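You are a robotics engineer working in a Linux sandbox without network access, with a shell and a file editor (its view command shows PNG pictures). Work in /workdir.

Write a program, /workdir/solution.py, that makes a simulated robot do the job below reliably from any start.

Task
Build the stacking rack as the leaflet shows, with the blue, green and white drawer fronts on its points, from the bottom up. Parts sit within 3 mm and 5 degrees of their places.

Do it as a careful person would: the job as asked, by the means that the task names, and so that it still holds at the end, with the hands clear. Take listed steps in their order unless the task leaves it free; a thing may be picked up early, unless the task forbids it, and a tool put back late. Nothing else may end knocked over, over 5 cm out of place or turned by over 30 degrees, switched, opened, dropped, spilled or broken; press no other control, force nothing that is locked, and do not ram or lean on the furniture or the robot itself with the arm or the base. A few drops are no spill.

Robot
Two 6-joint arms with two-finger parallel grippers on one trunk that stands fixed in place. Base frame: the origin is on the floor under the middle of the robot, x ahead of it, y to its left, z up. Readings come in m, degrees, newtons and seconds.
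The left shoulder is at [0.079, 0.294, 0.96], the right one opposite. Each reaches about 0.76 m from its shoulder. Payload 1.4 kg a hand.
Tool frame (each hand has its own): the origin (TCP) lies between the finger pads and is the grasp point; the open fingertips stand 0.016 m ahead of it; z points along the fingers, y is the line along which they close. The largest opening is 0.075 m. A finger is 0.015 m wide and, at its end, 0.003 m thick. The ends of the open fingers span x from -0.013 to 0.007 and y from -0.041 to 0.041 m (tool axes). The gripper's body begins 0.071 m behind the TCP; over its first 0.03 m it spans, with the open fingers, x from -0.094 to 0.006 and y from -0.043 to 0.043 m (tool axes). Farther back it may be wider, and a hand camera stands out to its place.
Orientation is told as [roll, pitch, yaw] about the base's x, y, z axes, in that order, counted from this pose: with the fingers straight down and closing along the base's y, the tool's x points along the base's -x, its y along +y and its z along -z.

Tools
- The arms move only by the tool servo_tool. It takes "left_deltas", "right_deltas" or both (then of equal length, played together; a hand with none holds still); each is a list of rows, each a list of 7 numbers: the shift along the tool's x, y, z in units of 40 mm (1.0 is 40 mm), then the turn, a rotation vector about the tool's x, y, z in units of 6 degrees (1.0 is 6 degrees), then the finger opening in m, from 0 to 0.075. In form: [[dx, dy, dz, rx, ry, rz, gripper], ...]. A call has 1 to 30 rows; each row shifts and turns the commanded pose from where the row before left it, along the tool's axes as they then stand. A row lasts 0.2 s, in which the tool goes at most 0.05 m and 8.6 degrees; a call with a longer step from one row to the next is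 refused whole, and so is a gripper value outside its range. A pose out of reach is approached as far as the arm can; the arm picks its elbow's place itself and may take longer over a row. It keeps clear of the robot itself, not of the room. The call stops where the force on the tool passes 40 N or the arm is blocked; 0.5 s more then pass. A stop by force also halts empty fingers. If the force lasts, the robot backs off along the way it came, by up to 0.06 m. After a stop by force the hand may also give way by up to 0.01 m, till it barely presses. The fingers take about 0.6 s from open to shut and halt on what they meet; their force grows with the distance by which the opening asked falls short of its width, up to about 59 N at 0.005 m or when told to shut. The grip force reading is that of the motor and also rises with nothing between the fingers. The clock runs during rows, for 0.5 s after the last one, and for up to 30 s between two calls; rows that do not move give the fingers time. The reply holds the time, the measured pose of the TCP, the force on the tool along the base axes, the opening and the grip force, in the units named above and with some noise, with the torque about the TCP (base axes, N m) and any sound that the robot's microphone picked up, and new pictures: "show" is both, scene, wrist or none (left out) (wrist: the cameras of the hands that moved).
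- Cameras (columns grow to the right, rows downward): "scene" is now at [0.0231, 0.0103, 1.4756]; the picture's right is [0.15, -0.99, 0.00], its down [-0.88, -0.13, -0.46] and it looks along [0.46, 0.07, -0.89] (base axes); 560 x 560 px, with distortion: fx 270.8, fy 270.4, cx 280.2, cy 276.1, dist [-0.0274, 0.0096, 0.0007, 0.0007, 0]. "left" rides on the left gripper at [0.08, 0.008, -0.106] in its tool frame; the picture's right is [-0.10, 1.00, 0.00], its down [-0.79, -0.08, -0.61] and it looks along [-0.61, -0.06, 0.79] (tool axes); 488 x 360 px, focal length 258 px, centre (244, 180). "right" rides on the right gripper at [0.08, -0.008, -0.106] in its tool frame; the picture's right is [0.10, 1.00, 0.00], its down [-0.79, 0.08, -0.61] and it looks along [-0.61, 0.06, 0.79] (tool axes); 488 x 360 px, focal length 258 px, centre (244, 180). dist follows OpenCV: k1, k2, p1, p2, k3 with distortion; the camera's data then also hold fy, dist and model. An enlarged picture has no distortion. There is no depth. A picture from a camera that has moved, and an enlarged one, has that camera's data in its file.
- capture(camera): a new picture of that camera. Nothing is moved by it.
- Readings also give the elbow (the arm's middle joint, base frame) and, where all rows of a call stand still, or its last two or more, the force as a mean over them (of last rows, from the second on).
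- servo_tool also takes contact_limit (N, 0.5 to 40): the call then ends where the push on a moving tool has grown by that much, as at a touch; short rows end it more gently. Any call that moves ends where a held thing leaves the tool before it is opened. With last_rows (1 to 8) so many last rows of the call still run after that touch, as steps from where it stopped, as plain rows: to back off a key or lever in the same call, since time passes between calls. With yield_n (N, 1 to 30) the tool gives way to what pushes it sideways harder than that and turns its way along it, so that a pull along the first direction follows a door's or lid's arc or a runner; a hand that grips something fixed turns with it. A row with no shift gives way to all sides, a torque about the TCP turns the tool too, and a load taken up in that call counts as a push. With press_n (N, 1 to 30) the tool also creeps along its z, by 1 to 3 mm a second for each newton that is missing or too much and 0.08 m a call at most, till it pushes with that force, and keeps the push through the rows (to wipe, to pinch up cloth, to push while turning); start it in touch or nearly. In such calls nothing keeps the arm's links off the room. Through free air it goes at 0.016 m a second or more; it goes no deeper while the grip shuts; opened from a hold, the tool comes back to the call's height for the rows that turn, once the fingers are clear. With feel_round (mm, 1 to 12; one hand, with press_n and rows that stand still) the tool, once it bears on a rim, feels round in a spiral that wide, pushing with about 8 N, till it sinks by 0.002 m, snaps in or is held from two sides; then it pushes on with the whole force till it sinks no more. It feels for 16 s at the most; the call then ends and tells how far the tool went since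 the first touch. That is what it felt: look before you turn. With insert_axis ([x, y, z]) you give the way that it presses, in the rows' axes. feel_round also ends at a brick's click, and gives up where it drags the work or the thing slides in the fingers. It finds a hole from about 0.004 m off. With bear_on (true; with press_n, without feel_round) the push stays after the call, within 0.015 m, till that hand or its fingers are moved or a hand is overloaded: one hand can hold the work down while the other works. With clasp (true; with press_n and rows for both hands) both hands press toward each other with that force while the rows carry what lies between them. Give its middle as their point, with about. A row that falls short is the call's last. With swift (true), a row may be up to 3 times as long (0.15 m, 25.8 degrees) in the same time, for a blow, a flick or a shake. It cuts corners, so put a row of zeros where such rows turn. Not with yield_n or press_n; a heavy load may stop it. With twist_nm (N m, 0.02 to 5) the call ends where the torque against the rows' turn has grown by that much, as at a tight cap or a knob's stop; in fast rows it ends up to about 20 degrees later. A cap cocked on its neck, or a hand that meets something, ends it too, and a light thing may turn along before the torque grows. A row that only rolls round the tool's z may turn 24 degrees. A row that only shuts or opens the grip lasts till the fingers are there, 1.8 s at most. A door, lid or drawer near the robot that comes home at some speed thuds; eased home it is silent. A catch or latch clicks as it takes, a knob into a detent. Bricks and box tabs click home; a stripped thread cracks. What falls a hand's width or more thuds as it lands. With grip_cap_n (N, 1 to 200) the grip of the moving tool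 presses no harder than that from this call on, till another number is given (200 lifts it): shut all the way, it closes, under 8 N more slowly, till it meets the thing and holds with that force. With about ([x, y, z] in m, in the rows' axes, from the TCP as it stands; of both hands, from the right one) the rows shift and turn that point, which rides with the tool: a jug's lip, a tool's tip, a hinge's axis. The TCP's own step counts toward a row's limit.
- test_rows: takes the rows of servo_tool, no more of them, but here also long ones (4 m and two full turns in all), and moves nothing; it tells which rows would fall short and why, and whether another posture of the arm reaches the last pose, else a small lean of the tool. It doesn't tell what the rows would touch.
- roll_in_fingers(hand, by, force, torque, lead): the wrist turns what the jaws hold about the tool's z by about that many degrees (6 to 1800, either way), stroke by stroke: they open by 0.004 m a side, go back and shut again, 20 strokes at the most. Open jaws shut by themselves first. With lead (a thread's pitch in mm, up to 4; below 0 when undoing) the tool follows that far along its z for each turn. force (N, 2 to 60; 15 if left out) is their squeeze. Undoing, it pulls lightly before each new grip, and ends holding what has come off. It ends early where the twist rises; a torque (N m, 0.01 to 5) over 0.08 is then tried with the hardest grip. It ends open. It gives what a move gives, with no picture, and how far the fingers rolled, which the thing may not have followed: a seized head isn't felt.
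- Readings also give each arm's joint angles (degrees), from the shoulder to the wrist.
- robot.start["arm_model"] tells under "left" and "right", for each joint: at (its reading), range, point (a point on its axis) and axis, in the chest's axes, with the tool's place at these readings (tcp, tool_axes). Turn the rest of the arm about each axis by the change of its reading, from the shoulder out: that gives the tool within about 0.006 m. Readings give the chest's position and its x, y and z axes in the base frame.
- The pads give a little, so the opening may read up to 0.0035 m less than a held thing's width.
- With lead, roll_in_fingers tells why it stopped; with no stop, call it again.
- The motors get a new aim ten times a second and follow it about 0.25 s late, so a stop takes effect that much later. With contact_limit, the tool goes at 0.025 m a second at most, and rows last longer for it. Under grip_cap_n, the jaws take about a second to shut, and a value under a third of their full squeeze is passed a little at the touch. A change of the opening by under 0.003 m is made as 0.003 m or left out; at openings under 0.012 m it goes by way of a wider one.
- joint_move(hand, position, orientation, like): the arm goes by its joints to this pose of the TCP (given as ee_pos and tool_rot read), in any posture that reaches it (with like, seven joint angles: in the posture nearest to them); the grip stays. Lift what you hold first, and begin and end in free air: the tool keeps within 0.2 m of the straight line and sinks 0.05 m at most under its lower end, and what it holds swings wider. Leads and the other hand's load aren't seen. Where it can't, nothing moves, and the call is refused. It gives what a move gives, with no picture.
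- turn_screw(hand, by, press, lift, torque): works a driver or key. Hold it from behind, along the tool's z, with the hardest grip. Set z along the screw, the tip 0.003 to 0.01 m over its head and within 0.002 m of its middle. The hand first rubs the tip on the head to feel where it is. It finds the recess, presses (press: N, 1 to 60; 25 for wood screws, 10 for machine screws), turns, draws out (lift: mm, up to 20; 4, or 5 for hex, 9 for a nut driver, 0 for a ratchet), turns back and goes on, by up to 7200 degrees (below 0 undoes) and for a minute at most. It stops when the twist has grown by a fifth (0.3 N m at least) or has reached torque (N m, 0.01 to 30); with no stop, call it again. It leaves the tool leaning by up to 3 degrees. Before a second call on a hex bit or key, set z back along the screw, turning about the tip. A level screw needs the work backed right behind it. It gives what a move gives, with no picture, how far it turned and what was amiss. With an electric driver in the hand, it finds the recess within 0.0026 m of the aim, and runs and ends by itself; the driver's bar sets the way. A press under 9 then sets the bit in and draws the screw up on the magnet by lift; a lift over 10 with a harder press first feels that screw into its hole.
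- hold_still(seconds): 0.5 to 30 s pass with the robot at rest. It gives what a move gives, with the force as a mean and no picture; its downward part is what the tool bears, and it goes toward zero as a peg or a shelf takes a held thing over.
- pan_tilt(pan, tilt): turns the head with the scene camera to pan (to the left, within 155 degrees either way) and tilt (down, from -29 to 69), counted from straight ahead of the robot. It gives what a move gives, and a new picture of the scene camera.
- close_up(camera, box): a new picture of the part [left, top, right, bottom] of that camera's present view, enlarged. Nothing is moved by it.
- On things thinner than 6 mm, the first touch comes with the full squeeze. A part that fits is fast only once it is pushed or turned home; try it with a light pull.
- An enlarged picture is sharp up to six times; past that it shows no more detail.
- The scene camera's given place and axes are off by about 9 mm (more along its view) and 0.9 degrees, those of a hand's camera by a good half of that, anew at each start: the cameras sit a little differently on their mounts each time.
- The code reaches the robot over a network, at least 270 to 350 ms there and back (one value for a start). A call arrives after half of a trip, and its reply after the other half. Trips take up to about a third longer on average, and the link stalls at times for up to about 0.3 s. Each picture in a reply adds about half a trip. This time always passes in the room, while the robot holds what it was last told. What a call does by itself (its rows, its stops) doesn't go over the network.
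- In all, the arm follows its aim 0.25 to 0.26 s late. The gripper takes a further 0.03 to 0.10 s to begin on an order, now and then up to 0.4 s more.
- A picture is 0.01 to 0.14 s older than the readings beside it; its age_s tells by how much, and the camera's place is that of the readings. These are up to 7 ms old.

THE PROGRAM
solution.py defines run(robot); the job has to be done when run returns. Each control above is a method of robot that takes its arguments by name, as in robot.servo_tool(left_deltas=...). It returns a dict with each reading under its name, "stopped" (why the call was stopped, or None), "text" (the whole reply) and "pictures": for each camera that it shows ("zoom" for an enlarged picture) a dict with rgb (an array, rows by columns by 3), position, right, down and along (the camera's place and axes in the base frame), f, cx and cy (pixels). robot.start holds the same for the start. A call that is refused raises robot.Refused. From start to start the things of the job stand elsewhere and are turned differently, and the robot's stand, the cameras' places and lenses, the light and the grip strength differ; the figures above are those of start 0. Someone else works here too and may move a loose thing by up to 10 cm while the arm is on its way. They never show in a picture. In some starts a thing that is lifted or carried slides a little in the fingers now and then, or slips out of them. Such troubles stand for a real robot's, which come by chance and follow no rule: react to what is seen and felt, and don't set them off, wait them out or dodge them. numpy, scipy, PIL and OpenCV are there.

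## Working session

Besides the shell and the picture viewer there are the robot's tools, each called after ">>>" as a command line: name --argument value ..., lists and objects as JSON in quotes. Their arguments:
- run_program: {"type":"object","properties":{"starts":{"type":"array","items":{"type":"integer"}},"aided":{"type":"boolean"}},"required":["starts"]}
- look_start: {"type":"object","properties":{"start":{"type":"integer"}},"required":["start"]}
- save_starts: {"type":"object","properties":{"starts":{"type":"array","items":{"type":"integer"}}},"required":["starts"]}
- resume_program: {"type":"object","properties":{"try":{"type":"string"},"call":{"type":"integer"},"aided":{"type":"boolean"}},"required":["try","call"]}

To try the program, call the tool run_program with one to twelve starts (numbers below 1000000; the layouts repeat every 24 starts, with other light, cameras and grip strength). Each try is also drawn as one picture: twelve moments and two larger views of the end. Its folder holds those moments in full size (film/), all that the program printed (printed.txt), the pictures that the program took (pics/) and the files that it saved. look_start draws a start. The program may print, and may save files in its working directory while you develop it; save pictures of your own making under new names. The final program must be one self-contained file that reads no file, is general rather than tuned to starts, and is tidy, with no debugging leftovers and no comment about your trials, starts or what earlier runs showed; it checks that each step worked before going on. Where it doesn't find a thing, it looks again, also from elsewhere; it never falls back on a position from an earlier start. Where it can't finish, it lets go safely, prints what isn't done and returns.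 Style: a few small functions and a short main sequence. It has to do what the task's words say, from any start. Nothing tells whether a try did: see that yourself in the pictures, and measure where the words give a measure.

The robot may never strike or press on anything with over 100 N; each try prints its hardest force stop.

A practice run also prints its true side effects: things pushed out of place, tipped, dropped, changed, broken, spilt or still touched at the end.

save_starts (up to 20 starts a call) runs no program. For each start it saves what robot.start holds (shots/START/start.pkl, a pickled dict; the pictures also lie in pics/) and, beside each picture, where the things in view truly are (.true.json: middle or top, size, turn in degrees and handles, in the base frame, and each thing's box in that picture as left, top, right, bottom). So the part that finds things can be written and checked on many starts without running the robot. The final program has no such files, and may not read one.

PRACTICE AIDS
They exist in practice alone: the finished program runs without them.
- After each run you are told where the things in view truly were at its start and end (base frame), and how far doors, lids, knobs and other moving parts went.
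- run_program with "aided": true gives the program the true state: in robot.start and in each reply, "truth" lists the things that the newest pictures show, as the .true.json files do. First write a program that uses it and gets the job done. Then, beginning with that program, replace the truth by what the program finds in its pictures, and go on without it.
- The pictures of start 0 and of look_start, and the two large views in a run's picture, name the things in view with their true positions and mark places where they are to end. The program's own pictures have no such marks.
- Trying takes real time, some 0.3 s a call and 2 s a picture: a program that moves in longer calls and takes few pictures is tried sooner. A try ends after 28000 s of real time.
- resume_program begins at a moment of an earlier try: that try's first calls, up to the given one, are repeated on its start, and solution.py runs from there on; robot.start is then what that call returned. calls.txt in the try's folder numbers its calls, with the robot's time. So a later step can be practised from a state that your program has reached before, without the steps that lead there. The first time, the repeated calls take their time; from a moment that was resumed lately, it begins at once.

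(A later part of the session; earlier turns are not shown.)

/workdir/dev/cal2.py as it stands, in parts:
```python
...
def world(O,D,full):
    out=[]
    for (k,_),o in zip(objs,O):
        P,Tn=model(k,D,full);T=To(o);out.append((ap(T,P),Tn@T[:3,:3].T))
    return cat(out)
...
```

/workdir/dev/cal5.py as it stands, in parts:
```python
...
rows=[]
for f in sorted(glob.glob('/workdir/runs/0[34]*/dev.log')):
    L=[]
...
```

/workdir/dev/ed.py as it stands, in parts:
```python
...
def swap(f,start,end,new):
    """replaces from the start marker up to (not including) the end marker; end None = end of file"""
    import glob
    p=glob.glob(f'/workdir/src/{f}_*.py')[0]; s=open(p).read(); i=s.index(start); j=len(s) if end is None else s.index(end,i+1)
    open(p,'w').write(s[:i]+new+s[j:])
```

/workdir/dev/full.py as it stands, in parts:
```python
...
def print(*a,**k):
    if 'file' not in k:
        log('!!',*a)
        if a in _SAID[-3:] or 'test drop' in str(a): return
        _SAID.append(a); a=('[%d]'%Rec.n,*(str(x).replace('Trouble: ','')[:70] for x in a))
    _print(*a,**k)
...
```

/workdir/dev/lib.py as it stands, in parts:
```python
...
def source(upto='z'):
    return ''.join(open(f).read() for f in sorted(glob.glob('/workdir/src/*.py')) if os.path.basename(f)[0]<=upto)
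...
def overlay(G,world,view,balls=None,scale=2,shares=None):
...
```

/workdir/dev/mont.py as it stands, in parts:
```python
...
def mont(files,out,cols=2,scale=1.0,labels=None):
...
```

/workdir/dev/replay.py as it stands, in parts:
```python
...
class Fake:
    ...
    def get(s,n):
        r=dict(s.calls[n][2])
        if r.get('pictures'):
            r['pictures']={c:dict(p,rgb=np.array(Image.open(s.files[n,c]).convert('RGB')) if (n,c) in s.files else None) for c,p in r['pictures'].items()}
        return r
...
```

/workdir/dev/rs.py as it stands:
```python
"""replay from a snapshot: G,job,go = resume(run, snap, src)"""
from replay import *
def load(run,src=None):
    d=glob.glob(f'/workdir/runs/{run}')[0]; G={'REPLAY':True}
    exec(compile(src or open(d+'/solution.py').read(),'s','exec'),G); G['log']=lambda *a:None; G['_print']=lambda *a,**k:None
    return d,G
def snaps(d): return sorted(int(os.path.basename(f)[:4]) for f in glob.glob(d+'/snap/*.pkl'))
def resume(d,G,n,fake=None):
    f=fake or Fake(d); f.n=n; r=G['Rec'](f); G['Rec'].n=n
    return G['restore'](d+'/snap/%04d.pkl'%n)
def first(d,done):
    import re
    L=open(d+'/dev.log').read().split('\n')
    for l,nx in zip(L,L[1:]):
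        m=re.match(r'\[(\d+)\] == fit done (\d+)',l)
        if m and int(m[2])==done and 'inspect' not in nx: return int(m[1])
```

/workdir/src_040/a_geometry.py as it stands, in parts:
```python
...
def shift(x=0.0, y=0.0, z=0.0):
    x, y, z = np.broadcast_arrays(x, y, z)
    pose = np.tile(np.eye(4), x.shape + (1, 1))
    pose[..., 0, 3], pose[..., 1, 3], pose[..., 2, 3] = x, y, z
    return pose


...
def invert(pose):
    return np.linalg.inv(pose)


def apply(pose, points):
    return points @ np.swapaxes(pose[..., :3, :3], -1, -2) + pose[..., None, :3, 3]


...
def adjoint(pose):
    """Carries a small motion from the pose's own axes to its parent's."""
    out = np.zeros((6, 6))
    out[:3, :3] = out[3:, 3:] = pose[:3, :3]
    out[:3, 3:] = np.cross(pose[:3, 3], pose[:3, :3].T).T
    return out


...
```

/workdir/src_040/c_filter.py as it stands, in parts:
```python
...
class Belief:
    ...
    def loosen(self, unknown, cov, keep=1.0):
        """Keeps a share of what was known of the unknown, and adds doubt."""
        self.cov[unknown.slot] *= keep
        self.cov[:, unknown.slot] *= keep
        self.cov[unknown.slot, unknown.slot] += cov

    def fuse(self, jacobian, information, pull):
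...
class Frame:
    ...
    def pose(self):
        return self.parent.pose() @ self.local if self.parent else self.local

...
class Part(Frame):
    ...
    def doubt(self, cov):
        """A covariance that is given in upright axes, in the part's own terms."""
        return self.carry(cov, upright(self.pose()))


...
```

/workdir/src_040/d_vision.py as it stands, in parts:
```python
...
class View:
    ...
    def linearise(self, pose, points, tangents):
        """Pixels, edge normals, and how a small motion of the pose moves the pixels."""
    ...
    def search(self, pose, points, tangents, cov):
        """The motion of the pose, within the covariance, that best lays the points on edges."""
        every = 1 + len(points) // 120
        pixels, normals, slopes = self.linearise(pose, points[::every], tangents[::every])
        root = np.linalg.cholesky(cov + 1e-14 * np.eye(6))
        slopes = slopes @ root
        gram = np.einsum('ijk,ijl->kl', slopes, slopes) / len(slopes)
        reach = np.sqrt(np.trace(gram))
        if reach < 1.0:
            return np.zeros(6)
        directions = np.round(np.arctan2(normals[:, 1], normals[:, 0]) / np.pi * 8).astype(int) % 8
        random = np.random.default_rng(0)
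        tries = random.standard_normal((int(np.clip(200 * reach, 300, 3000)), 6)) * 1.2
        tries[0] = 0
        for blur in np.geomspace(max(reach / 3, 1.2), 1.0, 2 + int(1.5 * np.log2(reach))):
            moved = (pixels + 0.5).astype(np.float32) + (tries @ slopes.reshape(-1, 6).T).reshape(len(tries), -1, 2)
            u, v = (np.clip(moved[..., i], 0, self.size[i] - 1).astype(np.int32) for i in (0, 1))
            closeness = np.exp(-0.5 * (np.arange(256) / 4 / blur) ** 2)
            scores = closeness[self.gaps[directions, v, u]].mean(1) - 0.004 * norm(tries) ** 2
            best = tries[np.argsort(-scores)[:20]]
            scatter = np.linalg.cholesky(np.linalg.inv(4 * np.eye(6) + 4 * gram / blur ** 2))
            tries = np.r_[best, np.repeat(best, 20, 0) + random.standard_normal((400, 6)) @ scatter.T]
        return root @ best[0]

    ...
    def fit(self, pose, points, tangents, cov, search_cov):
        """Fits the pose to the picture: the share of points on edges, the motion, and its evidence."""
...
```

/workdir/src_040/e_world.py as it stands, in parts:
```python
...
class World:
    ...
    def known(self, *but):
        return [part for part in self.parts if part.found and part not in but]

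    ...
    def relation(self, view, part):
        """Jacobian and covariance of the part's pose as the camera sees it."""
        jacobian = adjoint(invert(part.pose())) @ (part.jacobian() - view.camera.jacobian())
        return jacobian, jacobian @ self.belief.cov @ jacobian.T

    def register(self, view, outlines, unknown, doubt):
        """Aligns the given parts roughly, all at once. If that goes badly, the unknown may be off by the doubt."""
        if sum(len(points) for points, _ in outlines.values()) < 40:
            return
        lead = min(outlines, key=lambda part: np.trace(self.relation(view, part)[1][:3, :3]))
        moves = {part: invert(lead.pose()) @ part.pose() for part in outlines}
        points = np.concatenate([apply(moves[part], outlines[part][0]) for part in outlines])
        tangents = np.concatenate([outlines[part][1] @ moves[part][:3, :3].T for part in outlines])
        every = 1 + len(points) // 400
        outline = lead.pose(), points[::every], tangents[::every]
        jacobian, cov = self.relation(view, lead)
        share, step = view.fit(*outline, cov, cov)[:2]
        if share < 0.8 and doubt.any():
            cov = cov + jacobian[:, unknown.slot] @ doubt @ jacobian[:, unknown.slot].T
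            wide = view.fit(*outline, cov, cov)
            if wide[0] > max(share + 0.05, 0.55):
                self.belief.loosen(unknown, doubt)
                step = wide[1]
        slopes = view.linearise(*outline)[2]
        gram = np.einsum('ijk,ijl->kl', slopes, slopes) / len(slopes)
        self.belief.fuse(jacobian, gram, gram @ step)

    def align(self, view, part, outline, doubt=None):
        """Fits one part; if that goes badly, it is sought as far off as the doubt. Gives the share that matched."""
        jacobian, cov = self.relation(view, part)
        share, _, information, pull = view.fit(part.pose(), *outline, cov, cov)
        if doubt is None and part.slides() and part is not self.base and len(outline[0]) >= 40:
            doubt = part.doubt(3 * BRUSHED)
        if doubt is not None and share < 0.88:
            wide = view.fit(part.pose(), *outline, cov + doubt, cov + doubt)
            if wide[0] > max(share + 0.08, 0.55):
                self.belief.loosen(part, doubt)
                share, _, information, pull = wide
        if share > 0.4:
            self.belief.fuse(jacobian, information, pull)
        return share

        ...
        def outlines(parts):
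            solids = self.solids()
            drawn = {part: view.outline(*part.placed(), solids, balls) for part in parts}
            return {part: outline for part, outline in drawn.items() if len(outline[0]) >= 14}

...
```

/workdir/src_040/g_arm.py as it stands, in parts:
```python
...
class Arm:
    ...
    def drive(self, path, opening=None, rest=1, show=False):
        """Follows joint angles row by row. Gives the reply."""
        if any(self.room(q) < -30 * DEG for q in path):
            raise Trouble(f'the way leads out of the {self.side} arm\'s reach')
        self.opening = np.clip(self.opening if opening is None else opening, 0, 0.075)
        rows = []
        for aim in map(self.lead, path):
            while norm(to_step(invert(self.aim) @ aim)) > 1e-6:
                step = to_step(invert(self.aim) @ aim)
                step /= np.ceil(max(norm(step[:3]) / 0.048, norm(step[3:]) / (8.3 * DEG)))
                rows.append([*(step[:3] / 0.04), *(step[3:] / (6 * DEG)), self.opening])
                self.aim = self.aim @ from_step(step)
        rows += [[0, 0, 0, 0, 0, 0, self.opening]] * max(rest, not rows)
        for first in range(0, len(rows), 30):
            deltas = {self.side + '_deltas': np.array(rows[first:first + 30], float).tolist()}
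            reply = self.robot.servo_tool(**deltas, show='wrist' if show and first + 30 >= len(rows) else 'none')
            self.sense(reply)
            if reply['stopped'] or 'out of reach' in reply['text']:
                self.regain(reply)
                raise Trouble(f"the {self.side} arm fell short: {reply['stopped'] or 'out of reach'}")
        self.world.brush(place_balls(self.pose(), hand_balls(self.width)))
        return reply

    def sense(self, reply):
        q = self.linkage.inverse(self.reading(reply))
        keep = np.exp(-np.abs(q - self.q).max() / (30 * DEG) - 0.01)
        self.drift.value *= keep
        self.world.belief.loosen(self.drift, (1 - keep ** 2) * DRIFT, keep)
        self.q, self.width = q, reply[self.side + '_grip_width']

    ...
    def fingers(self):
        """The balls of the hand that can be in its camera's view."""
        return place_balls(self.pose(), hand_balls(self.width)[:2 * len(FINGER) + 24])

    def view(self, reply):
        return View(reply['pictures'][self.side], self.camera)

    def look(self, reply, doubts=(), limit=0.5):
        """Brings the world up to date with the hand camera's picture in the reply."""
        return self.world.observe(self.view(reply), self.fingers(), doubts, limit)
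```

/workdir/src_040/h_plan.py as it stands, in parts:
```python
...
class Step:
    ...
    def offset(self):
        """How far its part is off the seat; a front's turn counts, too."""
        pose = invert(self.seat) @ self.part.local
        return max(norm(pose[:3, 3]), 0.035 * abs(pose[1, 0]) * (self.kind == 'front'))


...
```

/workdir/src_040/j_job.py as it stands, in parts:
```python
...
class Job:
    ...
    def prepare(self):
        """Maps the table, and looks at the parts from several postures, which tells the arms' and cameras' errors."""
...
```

```bash
cd /workdir/dev; cat replay.py; cat hooks.py; cat full.py; cat build.py; ls ../runs | wc -l; du -sh ../runs; nproc
```

```text
"""replay.py RUN [experiment files] ; env SHOW=call numbers, QUIET"""
from lib import *
import numpy as np
class End(BaseException): pass
class Fake:
    class Refused(Exception): pass
    def __init__(s,d):
        s.d=d;f=open(d+'/calls.pkl','rb');s.calls=[]
        try:
            while 1: s.calls.append(pickle.load(f))
        except (EOFError,pickle.UnpicklingError): pass
        s.files={}
        for cam in ('left','right','scene','zoom'):
            files=sorted(glob.glob(f'{d}/pics/*_{cam}.png'),key=lambda f:int(os.path.basename(f).split('_')[0])); ns=[(n,cam) for n,c in enumerate(s.calls) if cam in (c[2].get('pictures') or {})]
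            s.files.update(zip(ns[::-1],files[::-1]) if len(files)!=len(ns) else zip(ns,files))
        s.n=0;s.start=s.get(0);s.strict=True
    def get(s,n):
        r=dict(s.calls[n][2])
        if r.get('pictures'):
            r['pictures']={c:dict(p,rgb=np.array(Image.open(s.files[n,c]).convert('RGB')) if (n,c) in s.files else None) for c,p in r['pictures'].items()}
        return r
    def __getattr__(s,name):
        def f(**k):
            s.n+=1
            if s.n>=len(s.calls) or s.n>int(os.environ.get('UPTO',1e9)): raise End
            if s.calls[s.n][0]!=name or set(k)!=set(s.calls[s.n][1]) or k.get('show')!=s.calls[s.n][1].get('show'): print('DIVERGED at',s.n,name,s.calls[s.n][0]); raise End
            return s.get(s.n)
        return f
def replay(run,src=None,on_view=None,quiet=False):
    d=glob.glob(f'/workdir/runs/{run}')[0]; G={'REPLAY':True,'ON_VIEW':on_view and (lambda *a:on_view(G,*a))}
    exec(compile(src or open(d+'/solution.py').read(),'solution.py','exec'),G)
    if quiet: G['log']=lambda *a:None
    try: G["run"](Fake(d))
    except Exception as e: print("TROUBLE",repr(e))
    except End: pass
    return G
if __name__=='__main__':
    show=[int(x) for x in os.environ.get('SHOW','').split()];ims=[];lab=[]
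    if show: os.environ.setdefault('UPTO',str(max(show)))
    def on_view(G,world,view,balls,out):
        if G['Rec'].n in show:
            sc=float(os.environ.get('SC',1.6)); lab.append(G['Rec'].n)
            if view.size[0]<600:
                b=(np.array(eval(os.environ.get('BOX','(0,0,488,360)')))*sc).astype(int); ims.append(overlay(G,world,view,balls,sc,out)[b[1]:b[3],b[0]:b[2]])
            else:
                z=float(os.environ.get('HZ',1.5)); o=overlay(G,world,view,balls,z,out) if not os.environ.get('RAW') else np.array(Image.fromarray(view.rgb).resize((int(1800*z),int(1200*z)),Image.BICUBIC))
                at=world.base.pose()[:3,3]+[0,0,.1] if not os.environ.get('AT') else np.array(eval(os.environ['AT']))
                u,v=(view.project(G['apply'](G['invert'](view.camera.pose()),at[None]))[0]*z).astype(int); w,h=int(244*sc),int(180*sc)
                ims.append(o[max(v-h,0):v+h,max(u-w,0):u+w])
    src=source()+''.join(open('/workdir/dev/'+f).read() for f in sys.argv[2:]) if len(sys.argv)>2 else None
    replay(sys.argv[1],src,on_view,bool(os.environ.get('QUIET',show)))
    if ims: mont(ims,'/workdir/v/a.png',min(len(ims),int(os.environ.get('COLS',2))),1,lab)


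# ======================= development hooks
import pickle as _pk, time as _tm, os as _os, traceback as _tb
np.set_printoptions(precision=2, suppress=True, linewidth=200)
_LOG = open('dev.log', 'w') if not globals().get('REPLAY') else None
def log(*a):
    print('[%d]' % Rec.n, *a, file=_LOG, flush=True)
class Rec:
    n = 0; seen = {}
    def __init__(s, robot):
        s._r = robot; s.start = robot.start; s.Refused = robot.Refused; s.truth = robot.start.get('truth')
        s._f = open('calls.pkl', 'wb') if not globals().get('REPLAY') else None
        s._save('start', {}, robot.start); Rec.me = s
    def _save(s, name, k, r):
        if s._f:
            r = dict(r)
            if 'pictures' in r: r['pictures'] = {c: {a: b for a, b in p.items() if a != 'rgb'} for c, p in r['pictures'].items()}
            _pk.dump((name, k, r), s._f); s._f.flush()
    def __getattr__(s, name):
        def f(**k):
            r = getattr(s._r, name)(**k); Rec.n += 1; s._save(name, k, r); s.last = r
            if r.get('truth'):
                s.truth = r['truth']
                for o in s.truth: Rec.seen[o['name'].split()[0 if 'front' in o['name'] else -1]] = o.get('centre')
            if r.get('stopped') or 'sound' in r.get('text', ''): log('STOP/SOUND', r.get('stopped'), [l for l in r['text'].split('\n') if 'sound' in l])
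            return r
        return f
_observe = World.observe
def observe(self, view, balls=NO_BALLS, doubts=(), limit=0.5):
    before = view.camera.pose(); held = [p for p in self.known() if isinstance(p.parent, Arm)]; hb = [p.local for p in held]
    out = _observe(self, view, balls, doubts, limit); d = to_step(invert(before) @ view.camera.pose())
    log('  see cam%.1fmm/%.2f' % (norm(d[:3]) / MM, norm(d[3:]) / DEG), ' '.join('%s%s:%.2f' % ('*' * (p in doubts), tag(p), s) for p, s in out.items()),
        *['inhand %s' % (to_step(invert(b) @ p.local) / [MM, MM, MM, DEG, DEG, DEG]).round(1) for p, b in zip(held, hb)])
    if globals().get('ON_VIEW'): ON_VIEW(self, view, balls, out)
    return out
World.observe = observe
def tag(p): return p.name[:2] + str(p.slot.start // 6 - 1)
class _P(_pk.Pickler):
    def persistent_id(s, o):
        if isinstance(o, type) and globals().get(o.__name__) is o: return o.__name__
        if isinstance(o, Rec): return 'ROBOT'
class _U(_pk.Unpickler):
    def persistent_load(s, i): return getattr(Rec, 'me', None) if i == 'ROBOT' else globals()[i]
def snapshot(job):
    if not globals().get('REPLAY'):
        _os.makedirs('snap', exist_ok=True)
        with open('snap/%04d.pkl' % (Rec.n + Rec.base), 'wb') as f: _P(f).dump(job)
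def restore(path):
    with open(path, 'rb') as f: return _U(f).load()
Rec.base = 0
def _say(name,text):
    f=globals()[name]
    def g(*a,**k):
        log('>>',name,text(*a,**k),'t=%.0f'%Rec.me.last.get('time',0) if hasattr(Rec.me,'_r') and 'last' in vars(Rec.me) else ''); return f(*a,**k)
    globals()[name]=g
def _pitch(T): return np.degrees(np.arccos(-T[2,2]))
_say('clasp',lambda hold,part:'%s %s cost %.1f skew %d pitch %.0f at %s grip %s head %.0f'%(hold.arm.side,tag(part),hold.cost,hold.span>hold.width,_pitch(part.pose()@hold.pose),part.pose()[:3,3].round(3),(hold.grips.poses[hold.row][:3,3]/MM).round(),bearing(hold.pose[:,1])/DEG%180-90))
_say('put',lambda arm,frame,seat,*a,**k:'%s %s'%(tag(arm.held),(frame.pose()@seat)[:3,3].round(3)))
_say('tow',lambda arm,rail,p,h,way:'%s %s %s'%(tag(rail),p,way))
_say('drag',lambda hold,part,P:(lambda goal:'%s %d'%((goal-part.pose())[:3,3],(bearing(goal[:,0])-bearing(part.pose()[:,0]))/DEG))(P[-1]))
_say('press',lambda hold,part,seat:tag(part))
_say('release',lambda arm,*a,**k:'width %.1f'%(arm.width/MM))
_say('detect_rack',lambda *a:'')
_misfit=misfit
def misfit(part,seat):
    out=_misfit(part,seat); log('  misfit %.1f %.1f'%(out[0]/MM,out[1]/MM)); return out
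_print=print; _SAID=[]
def print(*a,**k):
    if 'file' not in k:
        log('!!',*a)
        if a in _SAID[-3:] or 'test drop' in str(a): return
        _SAID.append(a); a=('[%d]'%Rec.n,*(str(x).replace('Trouble: ','')[:70] for x in a))
    _print(*a,**k)
def _snap(name):
    f=getattr(Job,name)
    def g(self,*a,**k):
        if name in('fit','move_base','rescue'): snapshot(self)
        log('==',name,'done',sum(s.done() for s in self.steps))
        if name=='inspect': _fronts(self,'wrist')
        out=f(self,*a,**k)
        if name=='inspect': _fronts(self,'head'); log('  offs',*['%s %s'%(tag(s.part),((invert(s.seat)@s.part.local)[:3,3]/MM).round(1)) for s in a[0]],out)
        if name=='survey' and self.world.missing(): log('MISSING',*map(tag,self.world.missing()))
        return out
    setattr(Job,name,g)
def _fronts(job,what):
    p=[s.part for s in job.steps if s.kind=='front' and s.part]
    if not p or p[-1].parent is not job.base: return
    p=p[-1]; t=Rec.seen; k=p.name.split()[0]; s=''
    if k in t and 'base' in t: s='true %s'%((np.array(t[k])-t['base'])@job.base.pose()[:3,:2]*1000).round(1)
    log('FRONT',what,tag(p),(p.local[:2,3]/MM).round(1),s)
for _n in ('inspect','fit','move_base','rescue','survey','seek'): _snap(_n)
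_run=run
RESUME=None
def run(robot):
    global RESUME
    robot=Rec(robot)
    try:
        if isinstance(RESUME,list):
            def key(r): return np.ravel([p['position'] for p in (r.get('pictures') or {}).values()] or r['left_ee_pos'])
            def at(run,n):
                f=open('/workdir/runs/%s/calls.pkl'%run,'rb')
                for _ in range(n+1): c=_pk.load(f)
                k=key(c[2]); return np.abs(k-key(robot.start)).max() if len(k)==len(key(robot.start)) else 1e9
            RESUME='/workdir/runs/%s/snap/%04d.pkl'%min(RESUME,key=lambda r:at(*r)); log(RESUME)
        if RESUME:
            job=restore(RESUME); Rec.base=int(RESUME[-8:-4])
            try: globals().get('PRELUDE',lambda job:0)(job); job.build()
            except Trouble as t: print('Giving up',t)
            finally: job.finish()
        else: _run(robot)
    except Exception:
        log(_tb.format_exc()); print('CRASH',_tb.format_exc()[-200:])
    finally:
        log('END calls',Rec.n,'cpu %.0f'%_tm.process_time())

_adopt=Search.adopt
def _ad(me,p,s):
    _adopt(me,p,s)
    if Rec.n>20: log('>> ADOPT',tag(p),'%.2f/%.0f'%(s.share,s.weight),'table' if s.on_table else 'flat' if s.evidence else 'lean',p.pose()[:3,3].round(3),'tilt %.0f'%np.degrees(np.arccos(p.pose()[2,2].clip(-1,1))))
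Search.adopt=_ad
import sys
from lib import source
s=source()
for f in sys.argv[1:]: s+=open('/workdir/dev/'+f).read()
open('/workdir/solution.py','w').write(s)
160
19G	../runs
2
```

```bash
cd /workdir/dev; mkdir -p /workdir/first; cat > cal6.py <<'E'
"""cache the state before each calibration look, and the replies"""
from rs import *
import io
for d in sorted(glob.glob('/workdir/runs/0[34]*'))[int(sys.argv[1])::2]:
    name=os.path.basename(d); out='/workdir/first/%s.pkl'%name
    if os.path.exists(out) or not os.path.exists(d+'/calls.pkl'): continue
    L=open(d+'/dev.log').read()
    if not L.startswith('[1') : continue
    src=source()+open('hooks.py').read()+open('full.py').read()
    G={'REPLAY':True}; exec(compile(src,'s','exec'),G); G['log']=lambda *a:None
    f=Fake(d); r=G['Rec'](f); job=G['Job'](r)
    class Stop(BaseException): pass
    def sight(*a,**k): raise Stop
    G['Job'].sight=sight
    try: job.prepare()
    except Stop: pass
    except BaseException as e: print(name,repr(e)); continue
    reps=[]
    for n in range(f.n+1,45):
        c=f.calls[n]
        if c[0]!='servo_tool': break
        reps.append((list(c[1])[0].split('_')[0],f.get(n)))
        if sum(bool(r.get('pictures')) for _,r in reps)==10: break
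    with open(out,'wb') as o: G['_P'](o).dump((job,reps))
    print(name,len(reps),flush=True)
E
(python3 cal6.py 0 > /tmp/c0.txt 2>&1 &) ; timeout 570 python3 cal6.py 1 | tail -40; tail -3 /tmp/c0.txt; ls /workdir/first | wc -l
```

```text
030_start241 21
030_start243 21
030_start245 21
030_start247 21
030_start249 21
030_start251 21
031_start249 21
032_start249 21
033_start249 21
033_start297 21
038_start264 21
038_start266 21
038_start268 21
038_start270 21
038_start272 21
038_start274 21
039_start12 21
039_start14 21
039_start16 21
040_start290 21
040_start294 21
040_start298 21
040_start36 21
040_start38 21
040_start40 21
040_start345 21
040_start37 21
040_start39 21
50
```

```bash
cd /workdir/dev; cat > cal7.py <<'E'
from rs import *
import time
src=source()+open('hooks.py').read()+open('full.py').read()
src=src.replace("np.random.default_rng(0)\n        tries","np.random.default_rng(SEED)\n        tries")
G={'REPLAY':True,'SEED':0}; exec(compile(src,'s','exec'),G); G['log']=lambda *a:None
def go(f,seed,first_only=True):
    G['SEED']=seed
    job,reps=G['restore'](f); out=[]; done=set()
    for side,r in reps:
        arm=job.arms[side=='right']; arm.sense(r)
        if r.get('pictures'):
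            s=arm.look(r,limit=0.7); out.append(np.mean(list(s.values())) if s else np.nan)
    return job,out
if __name__=='__main__':
  for f in sorted(glob.glob('/workdir/first/%s.pkl'%sys.argv[1])):
    for seed in range(*eval(sys.argv[2])):
        t=time.time(); job,out=go(f,seed)
        if min(out)<0.62 or os.environ.get('V'): print(os.path.basename(f)[:-4],seed,' '.join('%.2f'%x for x in out),'%.0fs'%(time.time()-t),*[np.degrees(a.offset.value).round(1) for a in job.arms[::-1]],flush=True)
E
V=1 python3 cal7.py 040_start39 0,6
```

```text
040_start39 0 0.26 0.35 0.57 0.40 0.54 0.68 0.79 0.95 0.87 0.77 2s [-3.7 -0.5  1.8 -1.   0.  -1.3] [-0.3  0.7 -0.4  1.  -1.1 -0.4]
040_start39 1 0.29 0.31 0.59 0.52 0.59 0.68 0.75 0.96 0.84 0.82 2s [-2.9  1.3 -1.8  1.4 -1.2 -1.8] [ 0.9  0.2 -0.9  2.1 -1.  -0.5]
040_start39 2 0.26 0.45 0.58 0.56 0.58 0.61 0.82 0.96 0.87 0.78 2s [-1.8  1.9 -2.   0.3  0.2 -1. ] [ 1.   0.2 -0.4  1.8 -0.9 -0.5]
040_start39 3 0.26 0.36 0.53 0.46 0.39 0.70 0.81 0.93 0.88 0.82 2s [-2.3  1.9 -0.8 -0.7 -0.9 -0.6] [ 0.6  0.  -0.3  1.8 -1.1 -0.3]
040_start39 4 0.31 0.42 0.85 0.83 0.74 0.76 0.81 0.94 0.88 0.83 2s [-1.2  1.  -3.1  2.1  0.9 -0.1] [ 0.9  0.2 -0.2  1.4 -1.2 -0.3]
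040_start39 5 0.30 0.42 0.55 0.83 0.33 0.74 0.80 0.93 0.88 0.81 2s [-0.3  2.1 -4.4  2.5 -0.1  1. ] [ 1.1 -0.  -0.   1.6 -1.3 -0. ]
```

```bash
cd /workdir/dev; cat > cal8.py <<'E'
from cal7 import *
job,reps=G['restore']('/workdir/first/040_start39.pkl'); ims=[]
for side,r in reps[:11]:
    arm=job.arms[side=='right']; arm.sense(r)
    if r.get('pictures'):
        v=arm.view(r); ims.append(overlay(G,job.world,v,arm.fingers(),1.3,{p:0 for p in job.world.known()}))
mont(ims,'/workdir/v/a.png',3,1,list(range(len(ims))))
for p in job.world.known(): print(p.name,p.pose()[:3,3].round(3))
print(job.world.table.pose()[2,3])
E
python3 cal8.py; cat ../runs/040_start39/dev.log | sed -n 11,30p | cut -c1-250
```

```text
base [0.5  0.28 0.74]
blue front [0.46 0.6  0.74]
green front [0.59 0.62 0.74]
white front [0.31 0.58 0.74]
tie [0.35 0.26 0.74]
tie [0.28 0.26 0.74]
rail [ 0.35 -0.32  0.74]
rail [0.66 0.06 0.74]
rail [0.51 0.03 0.74]
rail [ 0.46 -0.01  0.74]
rail [0.39 0.04 0.74]
rail [0.29 0.05 0.74]
post [ 0.35 -0.11  0.74]
post [ 0.28 -0.16  0.74]
post [ 0.43 -0.14  0.74]
post [ 0.47 -0.26  0.74]
post [ 0.55 -0.23  0.74]
post [ 0.52 -0.09  0.74]
post [ 0.41 -0.1   0.74]
post [ 0.64 -0.1   0.74]
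0.7413888224866776
[30] == move_base done 0
[30] >> drag [ 0.    0.05 -0.  ] -19 t=78
[30] >> clasp left ba0 cost 3.0 skew 0 pitch 15 at [0.49 0.26 0.73] grip [-85.  64.  41.] head 60 t=78
[32]   see cam2.9mm/0.19 ra10:0.90 ra9:0.86 ra8:0.75 po18:0.86 po17:0.89 po14:0.86 ra7:0.87 ti4:0.88 po12:0.85 *ba0:0.82
[33]   see cam0.9mm/0.16 ra9:0.79 ra10:0.86 ra8:0.70 po18:0.91 po17:0.88 ti4:0.80 po14:0.92 *ba0:0.77
[56] == survey done 0
[63]   see cam2.3mm/0.04 ba0:0.91 ra6:0.69 ra7:0.91 ra8:0.86 ra9:0.89 ti4:0.90 ti5:0.86 ra11:0.96 ra10:0.92 bl1:0.99 gr2:0.97 wh3:0.99 po14:0.80 po18:0.81 po12:0.80 po17:0.83 po13:0.79 po15:0.85 po16:0.84 po19:0.87
[63] >> ADOPT ra6 0.93/75 table [ 0.34 -0.33  0.74] tilt 0
[63] == move_base done 0
[63] == fit done 0
[63] >> clasp left ra11 cost 0.2 skew 0 pitch 18 at [0.28 0.04 0.74] grip [ 1.  0. 20.] head -0 t=0
[66]   see cam2.4mm/0.60 ra10:0.86 ra9:0.77 po18:0.77 po13:0.86 po17:0.93 po14:0.83 ra8:0.91 po15:0.94 po12:0.64 *ra11:0.90
[67]   see cam1.1mm/0.20 ra10:0.86 ra9:0.86 po18:0.81 po16:0.94 po13:0.77 po14:0.91 po17:0.93 po15:0.95 *ra11:0.91
[71]   see cam1.7mm/0.27 ra10:0.85 ra9:0.82 po18:0.77 po16:0.98 po14:0.90 po17:0.95 po15:0.89 po13:0.83 po12:0.82 *ra11:0.90 inhand [-0.6  0.2  0.4 -0.1  0.1 -0.1]
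[71] >> put ra11 [0.52 0.39 0.76] t=152
[73]   see cam3.3mm/1.02 ba0:0.91 gr2:0.99 *ra11:0.87 inhand [-0.7 -0.2 -0.2 -0.1  0.1  0.1]
[73]   VEC [ 7.1 21.4 -4.3 -0.6 -0.9]
[74]   see cam1.4mm/0.54 ba0:0.92 gr2:0.95 ra7:0.91 *ra11:0.84 inhand [-0.1  0.   0.1 -0.1  0.1  0. ]
[74]   VEC [ 1.6  1.7 35.5 -0.3 -0.4]
[74]   misfit 2.6 36.0
```

View /workdir/v/a.png

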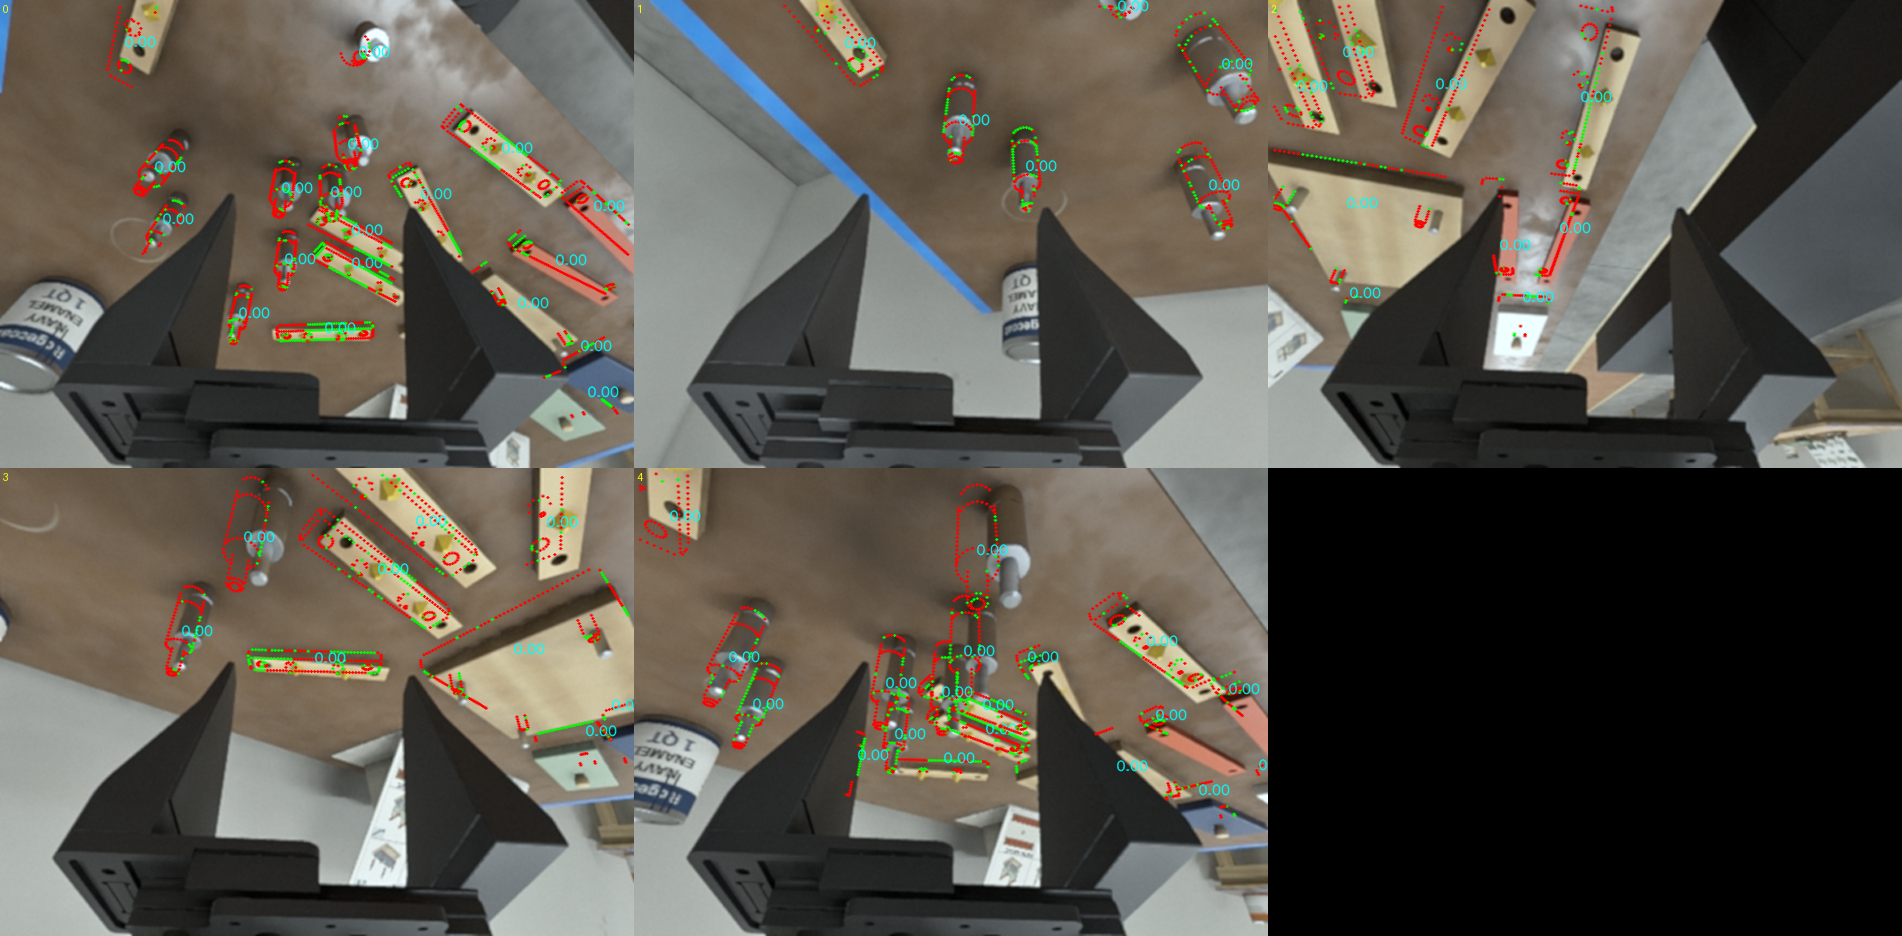

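```bash
cd /workdir/dev; cat > cal8.py <<'E'
from cal7 import *
G['SEED']=0
job,reps=G['restore']('/workdir/first/040_start39.pkl'); ims=[]
V=G['View']; fit=V.fit
def spy(s,pose,points,tangents,cov,scov):
    if len(points)>250:
        for k in (1,.5,.25,.1,.05):
            for seed in range(3):
                G['SEED']=seed
                o=fit(s,pose,points,tangents,cov,scov*k); print(k,len(points),'%.2f'%o[0],(o[1]/([.001]*3+[np.pi/180]*3)).round(1), 'maha %.1f'%np.sqrt(o[1]@np.linalg.solve(cov,o[1])))
        print(np.sqrt(np.diag(cov))/([.001]*3+[np.pi/180]*3))
        raise SystemExit
    return fit(s,pose,points,tangents,cov,scov)
V.fit=spy
for side,r in reps[:11]:
    arm=job.arms[side=='right']; arm.sense(r)
    if r.get('pictures'): print(job.world.belief.cov[job.world.table.slot,job.world.table.slot][2,2]**.5); arm.look(r,limit=.7)
E
python3 cal8.py; cat ../runs/040_start39/*.json 2>/dev/null | head -c 300; ls ../runs/040_start39
```

```text
0.007792871701815279
1 341 0.82 [-9.3 12.5 -3.4  0.9 -0.3 -2.9] maha 1.4
1 341 0.82 [-9.3 12.5 -3.4  1.  -0.3 -2.9] maha 1.4
1 341 0.82 [-9.3 12.5 -3.4  1.  -0.3 -2.9] maha 1.4
0.5 341 0.82 [-9.3 12.5 -3.4  1.  -0.3 -2.9] maha 1.4
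0.5 341 0.82 [-9.3 12.5 -3.4  1.  -0.3 -2.9] maha 1.4
0.5 341 0.82 [-9.3 12.5 -3.4  0.9 -0.3 -2.9] maha 1.4
0.25 341 0.82 [-9.3 12.5 -3.4  1.  -0.3 -2.9] maha 1.4
0.25 341 0.82 [-9.3 12.5 -3.4  1.  -0.3 -2.9] maha 1.4
0.25 341 0.82 [-9.3 12.5 -3.4  1.  -0.3 -2.9] maha 1.4
0.1 341 0.82 [-9.3 12.5 -3.4  0.9 -0.3 -2.9] maha 1.4
0.1 341 0.82 [-9.3 12.5 -3.4  0.9 -0.3 -2.9] maha 1.4
0.1 341 0.82 [-9.3 12.5 -3.4  1.  -0.3 -2.9] maha 1.4
0.05 341 0.82 [-9.3 12.5 -3.4  1.  -0.3 -2.9] maha 1.4
0.05 341 0.82 [-9.3 12.4 -3.4  1.  -0.3 -2.9] maha 1.4
0.05 341 0.82 [-9.3 12.5 -3.4  0.9 -0.3 -2.9] maha 1.4
[30.59 24.9  16.49  3.07  4.09  6.14]
calls.pkl
calls.txt
dev.log
film
film.png
pics
printed.txt
snap
solution.py
```

```bash
cd /workdir/dev; cat > cal8.py <<'E'
from cal7 import *
G['SEED']=0
job,reps=G['restore']('/workdir/first/040_start39.pkl'); ims=[]
V=G['View']; fit=V.fit; U=np.array([.001]*3+[np.pi/180]*3)
def spy(s,pose,points,tangents,cov,scov):
    o=fit(s,pose,points,tangents,cov,scov); print(len(points),pose[:3,3].round(2),'%.2f'%o[0],(o[1]/U).round(1),'sd',(np.sqrt(np.diag(cov))/U).round(1), 'maha %.1f'%np.sqrt(o[1]@np.linalg.solve(cov+1e-12*np.eye(6),o[1])))
    return o
V.fit=spy
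for side,r in reps[:11]:
    arm=job.arms[side=='right']; arm.sense(r)
    if r.get('pictures'): arm.look(r,limit=.7); break
E
python3 cal8.py | head -14
```

```text
341 [ 0.28 -0.16  0.74] 0.82 [-9.3 12.5 -3.4  0.9 -0.3 -2.9] sd [30.6 24.9 16.5  3.1  4.1  6.1] maha 1.4
55 [0.5  0.28 0.74] 0.36 [15.  43.4 -8.  -0.4  0.8  5.8] sd [ 9.2 22.5  4.4  0.8  0.7  2.8] maha 3.4
55 [0.5  0.28 0.74] 0.36 [12.4 44.  -6.3 -0.3  0.9  5.9] sd [ 9.7 22.7  4.4  0.8  0.7  3.2] maha 2.7
193 [0.66 0.06 0.74] 0.49 [-2.2  2.   2.5 -0.1  0.1 -0.3] sd [2.2 2.4 3.6 0.7 0.6 0.4] maha 1.2
193 [0.66 0.06 0.74] 0.50 [-2.2  0.8  3.  -0.3  0.1 -2.5] sd [3.8 4.  3.6 0.7 0.6 1.4] maha 2.0
184 [0.51 0.03 0.74] 0.24 [ 0.2  0.5  0.1 -0.1  0.1 -0.1] sd [1.4 1.4 1.7 0.4 0.4 0.3] maha 0.6
184 [0.51 0.03 0.74] 0.34 [-5.8 -6.1 -0.1 -0.  -0.2 -1.4] sd [3.4 3.4 1.7 0.4 0.4 1.4] maha 2.8
164 [0.28 0.05 0.74] 0.19 [ 2.2 -3.4 -1.3  0.2 -0.2  0.1] sd [2.  1.4 2.7 0.4 0.4 0.3] maha 2.7
164 [0.28 0.05 0.74] 0.30 [-4.3 -3.5 -2.8 -0.4 -0.1 -7.6] sd [3.7 3.4 2.7 0.4 0.4 1.4] maha 5.8
158 [ 0.46 -0.01  0.74] 0.32 [-1.3 -2.2 -1.2  0.1 -0.4  0.7] sd [1.4 1.5 2.  0.4 0.4 0.3] maha 2.4
158 [ 0.46 -0.01  0.74] 0.34 [-2.3 -4.5  0.8  0.2 -0.  -0.1] sd [3.4 3.5 2.  0.4 0.4 1.4] maha 1.7
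99 [ 0.55 -0.23  0.74] 0.11 [-1.7 -3.8  3.1  0.   0.2  0.1] sd [2.3 1.3 3.  0.4 0.4 5. ] maha 3.1
99 [ 0.55 -0.23  0.74] 0.32 [ 4.2 13.4 -2.1  0.1  0.  -0.7] sd [3.9 3.4 3.  0.4 0.4 5.2] maha 4.1
98 [ 0.43 -0.14  0.74] 0.42 [-3.4  2.   0.8 -0.6 -0.5 -2.4] sd [1.9 1.5 2.8 0.4 0.4 5. ] maha 2.7
```

```bash
cd /workdir/dev; cat > cal9.py <<'E'
from cal7 import *
A=[]
for f in sorted(glob.glob('/workdir/first/*.pkl')):
    job,out=go(f,0); A.append(out)
    if min(out)<0.66: print(os.path.basename(f)[:-4],' '.join('%.2f'%x for x in out))
print(np.round(np.percentile(A,[0,5,25,50],axis=0),3), np.mean(A))
E
python3 cal9.py
cat > /tmp/e.py <<'E'
from ed import *
swap('e','    def register(','    def align(','''    def register(self, view, outlines, unknown, doubt):
        """Aligns the given parts roughly, as one body. If that goes badly, the unknown may be off by the doubt."""
        if sum(len(points) for points, _ in outlines.values()) < 40:
            return
        middle = shift(*np.mean([part.pose()[:3, 3] for part in outlines], 0))
        drawn, gram, jacobian = [], 0, 0
        for part, (points, tangents) in outlines.items():
            move = invert(middle) @ part.pose()
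            drawn.append(np.c_[apply(move, points), tangents @ move[:3, :3].T])
            slopes = view.linearise(middle, *np.hsplit(drawn[-1], 2))[2].reshape(-1, 6)
            gram = gram + slopes.T @ slopes
            jacobian = jacobian + slopes.T @ slopes @ adjoint(move) @ self.relation(view, part)[0]
        drawn, jacobian = np.concatenate(drawn), np.linalg.solve(gram, jacobian)
        outline, cov = (middle, *np.hsplit(drawn[::1 + len(drawn) // 400], 2)), jacobian @ self.belief.cov @ jacobian.T
        share, step = view.fit(*outline, cov, cov)[:2]
        if share < 0.8 and doubt.any():
            cov = cov + jacobian[:, unknown.slot] @ doubt @ jacobian[:, unknown.slot].T
            wide = view.fit(*outline, cov, cov)
            if wide[0] > max(share + 0.05, 0.55):
                self.belief.loosen(unknown, doubt)
                share, step = wide[:2]
        if share > 0.45:
            self.belief.fuse(jacobian, gram / len(drawn), gram / len(drawn) @ step)

''')
E
PYTHONPATH=. python3 /tmp/e.py; sed -n '/def register/,/def align/p' ../src/e_world.py | tail -8; python3 cal9.py
```

```text
040_start39 0.26 0.35 0.57 0.40 0.54 0.68 0.79 0.95 0.87 0.77
[[0.26 0.35 0.57 0.4  0.54 0.68 0.68 0.89 0.84 0.76]
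 [0.73 0.8  0.83 0.81 0.8  0.77 0.74 0.92 0.85 0.78]
 [0.81 0.84 0.85 0.86 0.83 0.82 0.79 0.94 0.88 0.81]
 [0.83 0.86 0.88 0.88 0.86 0.85 0.83 0.94 0.9  0.84]] 0.8618812283531682
            wide = view.fit(*outline, cov, cov)
            if wide[0] > max(share + 0.05, 0.55):
                self.belief.loosen(unknown, doubt)
                share, step = wide[:2]
        if share > 0.45:
            self.belief.fuse(jacobian, gram / len(drawn), gram / len(drawn) @ step)

    def align(self, view, part, outline, doubt=None):
[[0.7  0.8  0.81 0.76 0.79 0.76 0.68 0.89 0.84 0.76]
 [0.75 0.8  0.83 0.82 0.81 0.77 0.74 0.92 0.85 0.78]
 [0.81 0.84 0.85 0.85 0.83 0.82 0.79 0.93 0.88 0.81]
 [0.83 0.86 0.88 0.88 0.86 0.85 0.83 0.94 0.9  0.84]] 0.8663514387680122
```

```bash
cd /workdir/dev; cat > cal10.py <<'E'
from cal7 import *
sd=float(sys.argv[1]); rng=np.random.default_rng(1); A=[]
for f in sorted(glob.glob('/workdir/first/*.pkl')):
    job,reps=G['restore'](f); out=[]
    for a in job.arms: a.offset.value=rng.standard_normal(6)*np.radians(sd)
    for side,r in reps:
        arm=job.arms[side=='right']; arm.sense(r)
        if r.get('pictures'):
            s=arm.look(r,limit=0.7); out.append(np.mean(list(s.values())) if s else np.nan)
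    A.append(out)
    if min(out)<0.62: print(os.path.basename(f)[:-4],' '.join('%.2f'%x for x in out))
E
python3 cal10.py 1.5 > /tmp/a.txt & python3 cal10.py 2.5 > /tmp/b.txt; wait; cat /tmp/a.txt; echo; cat /tmp/b.txt
```

```text
(no output)
```

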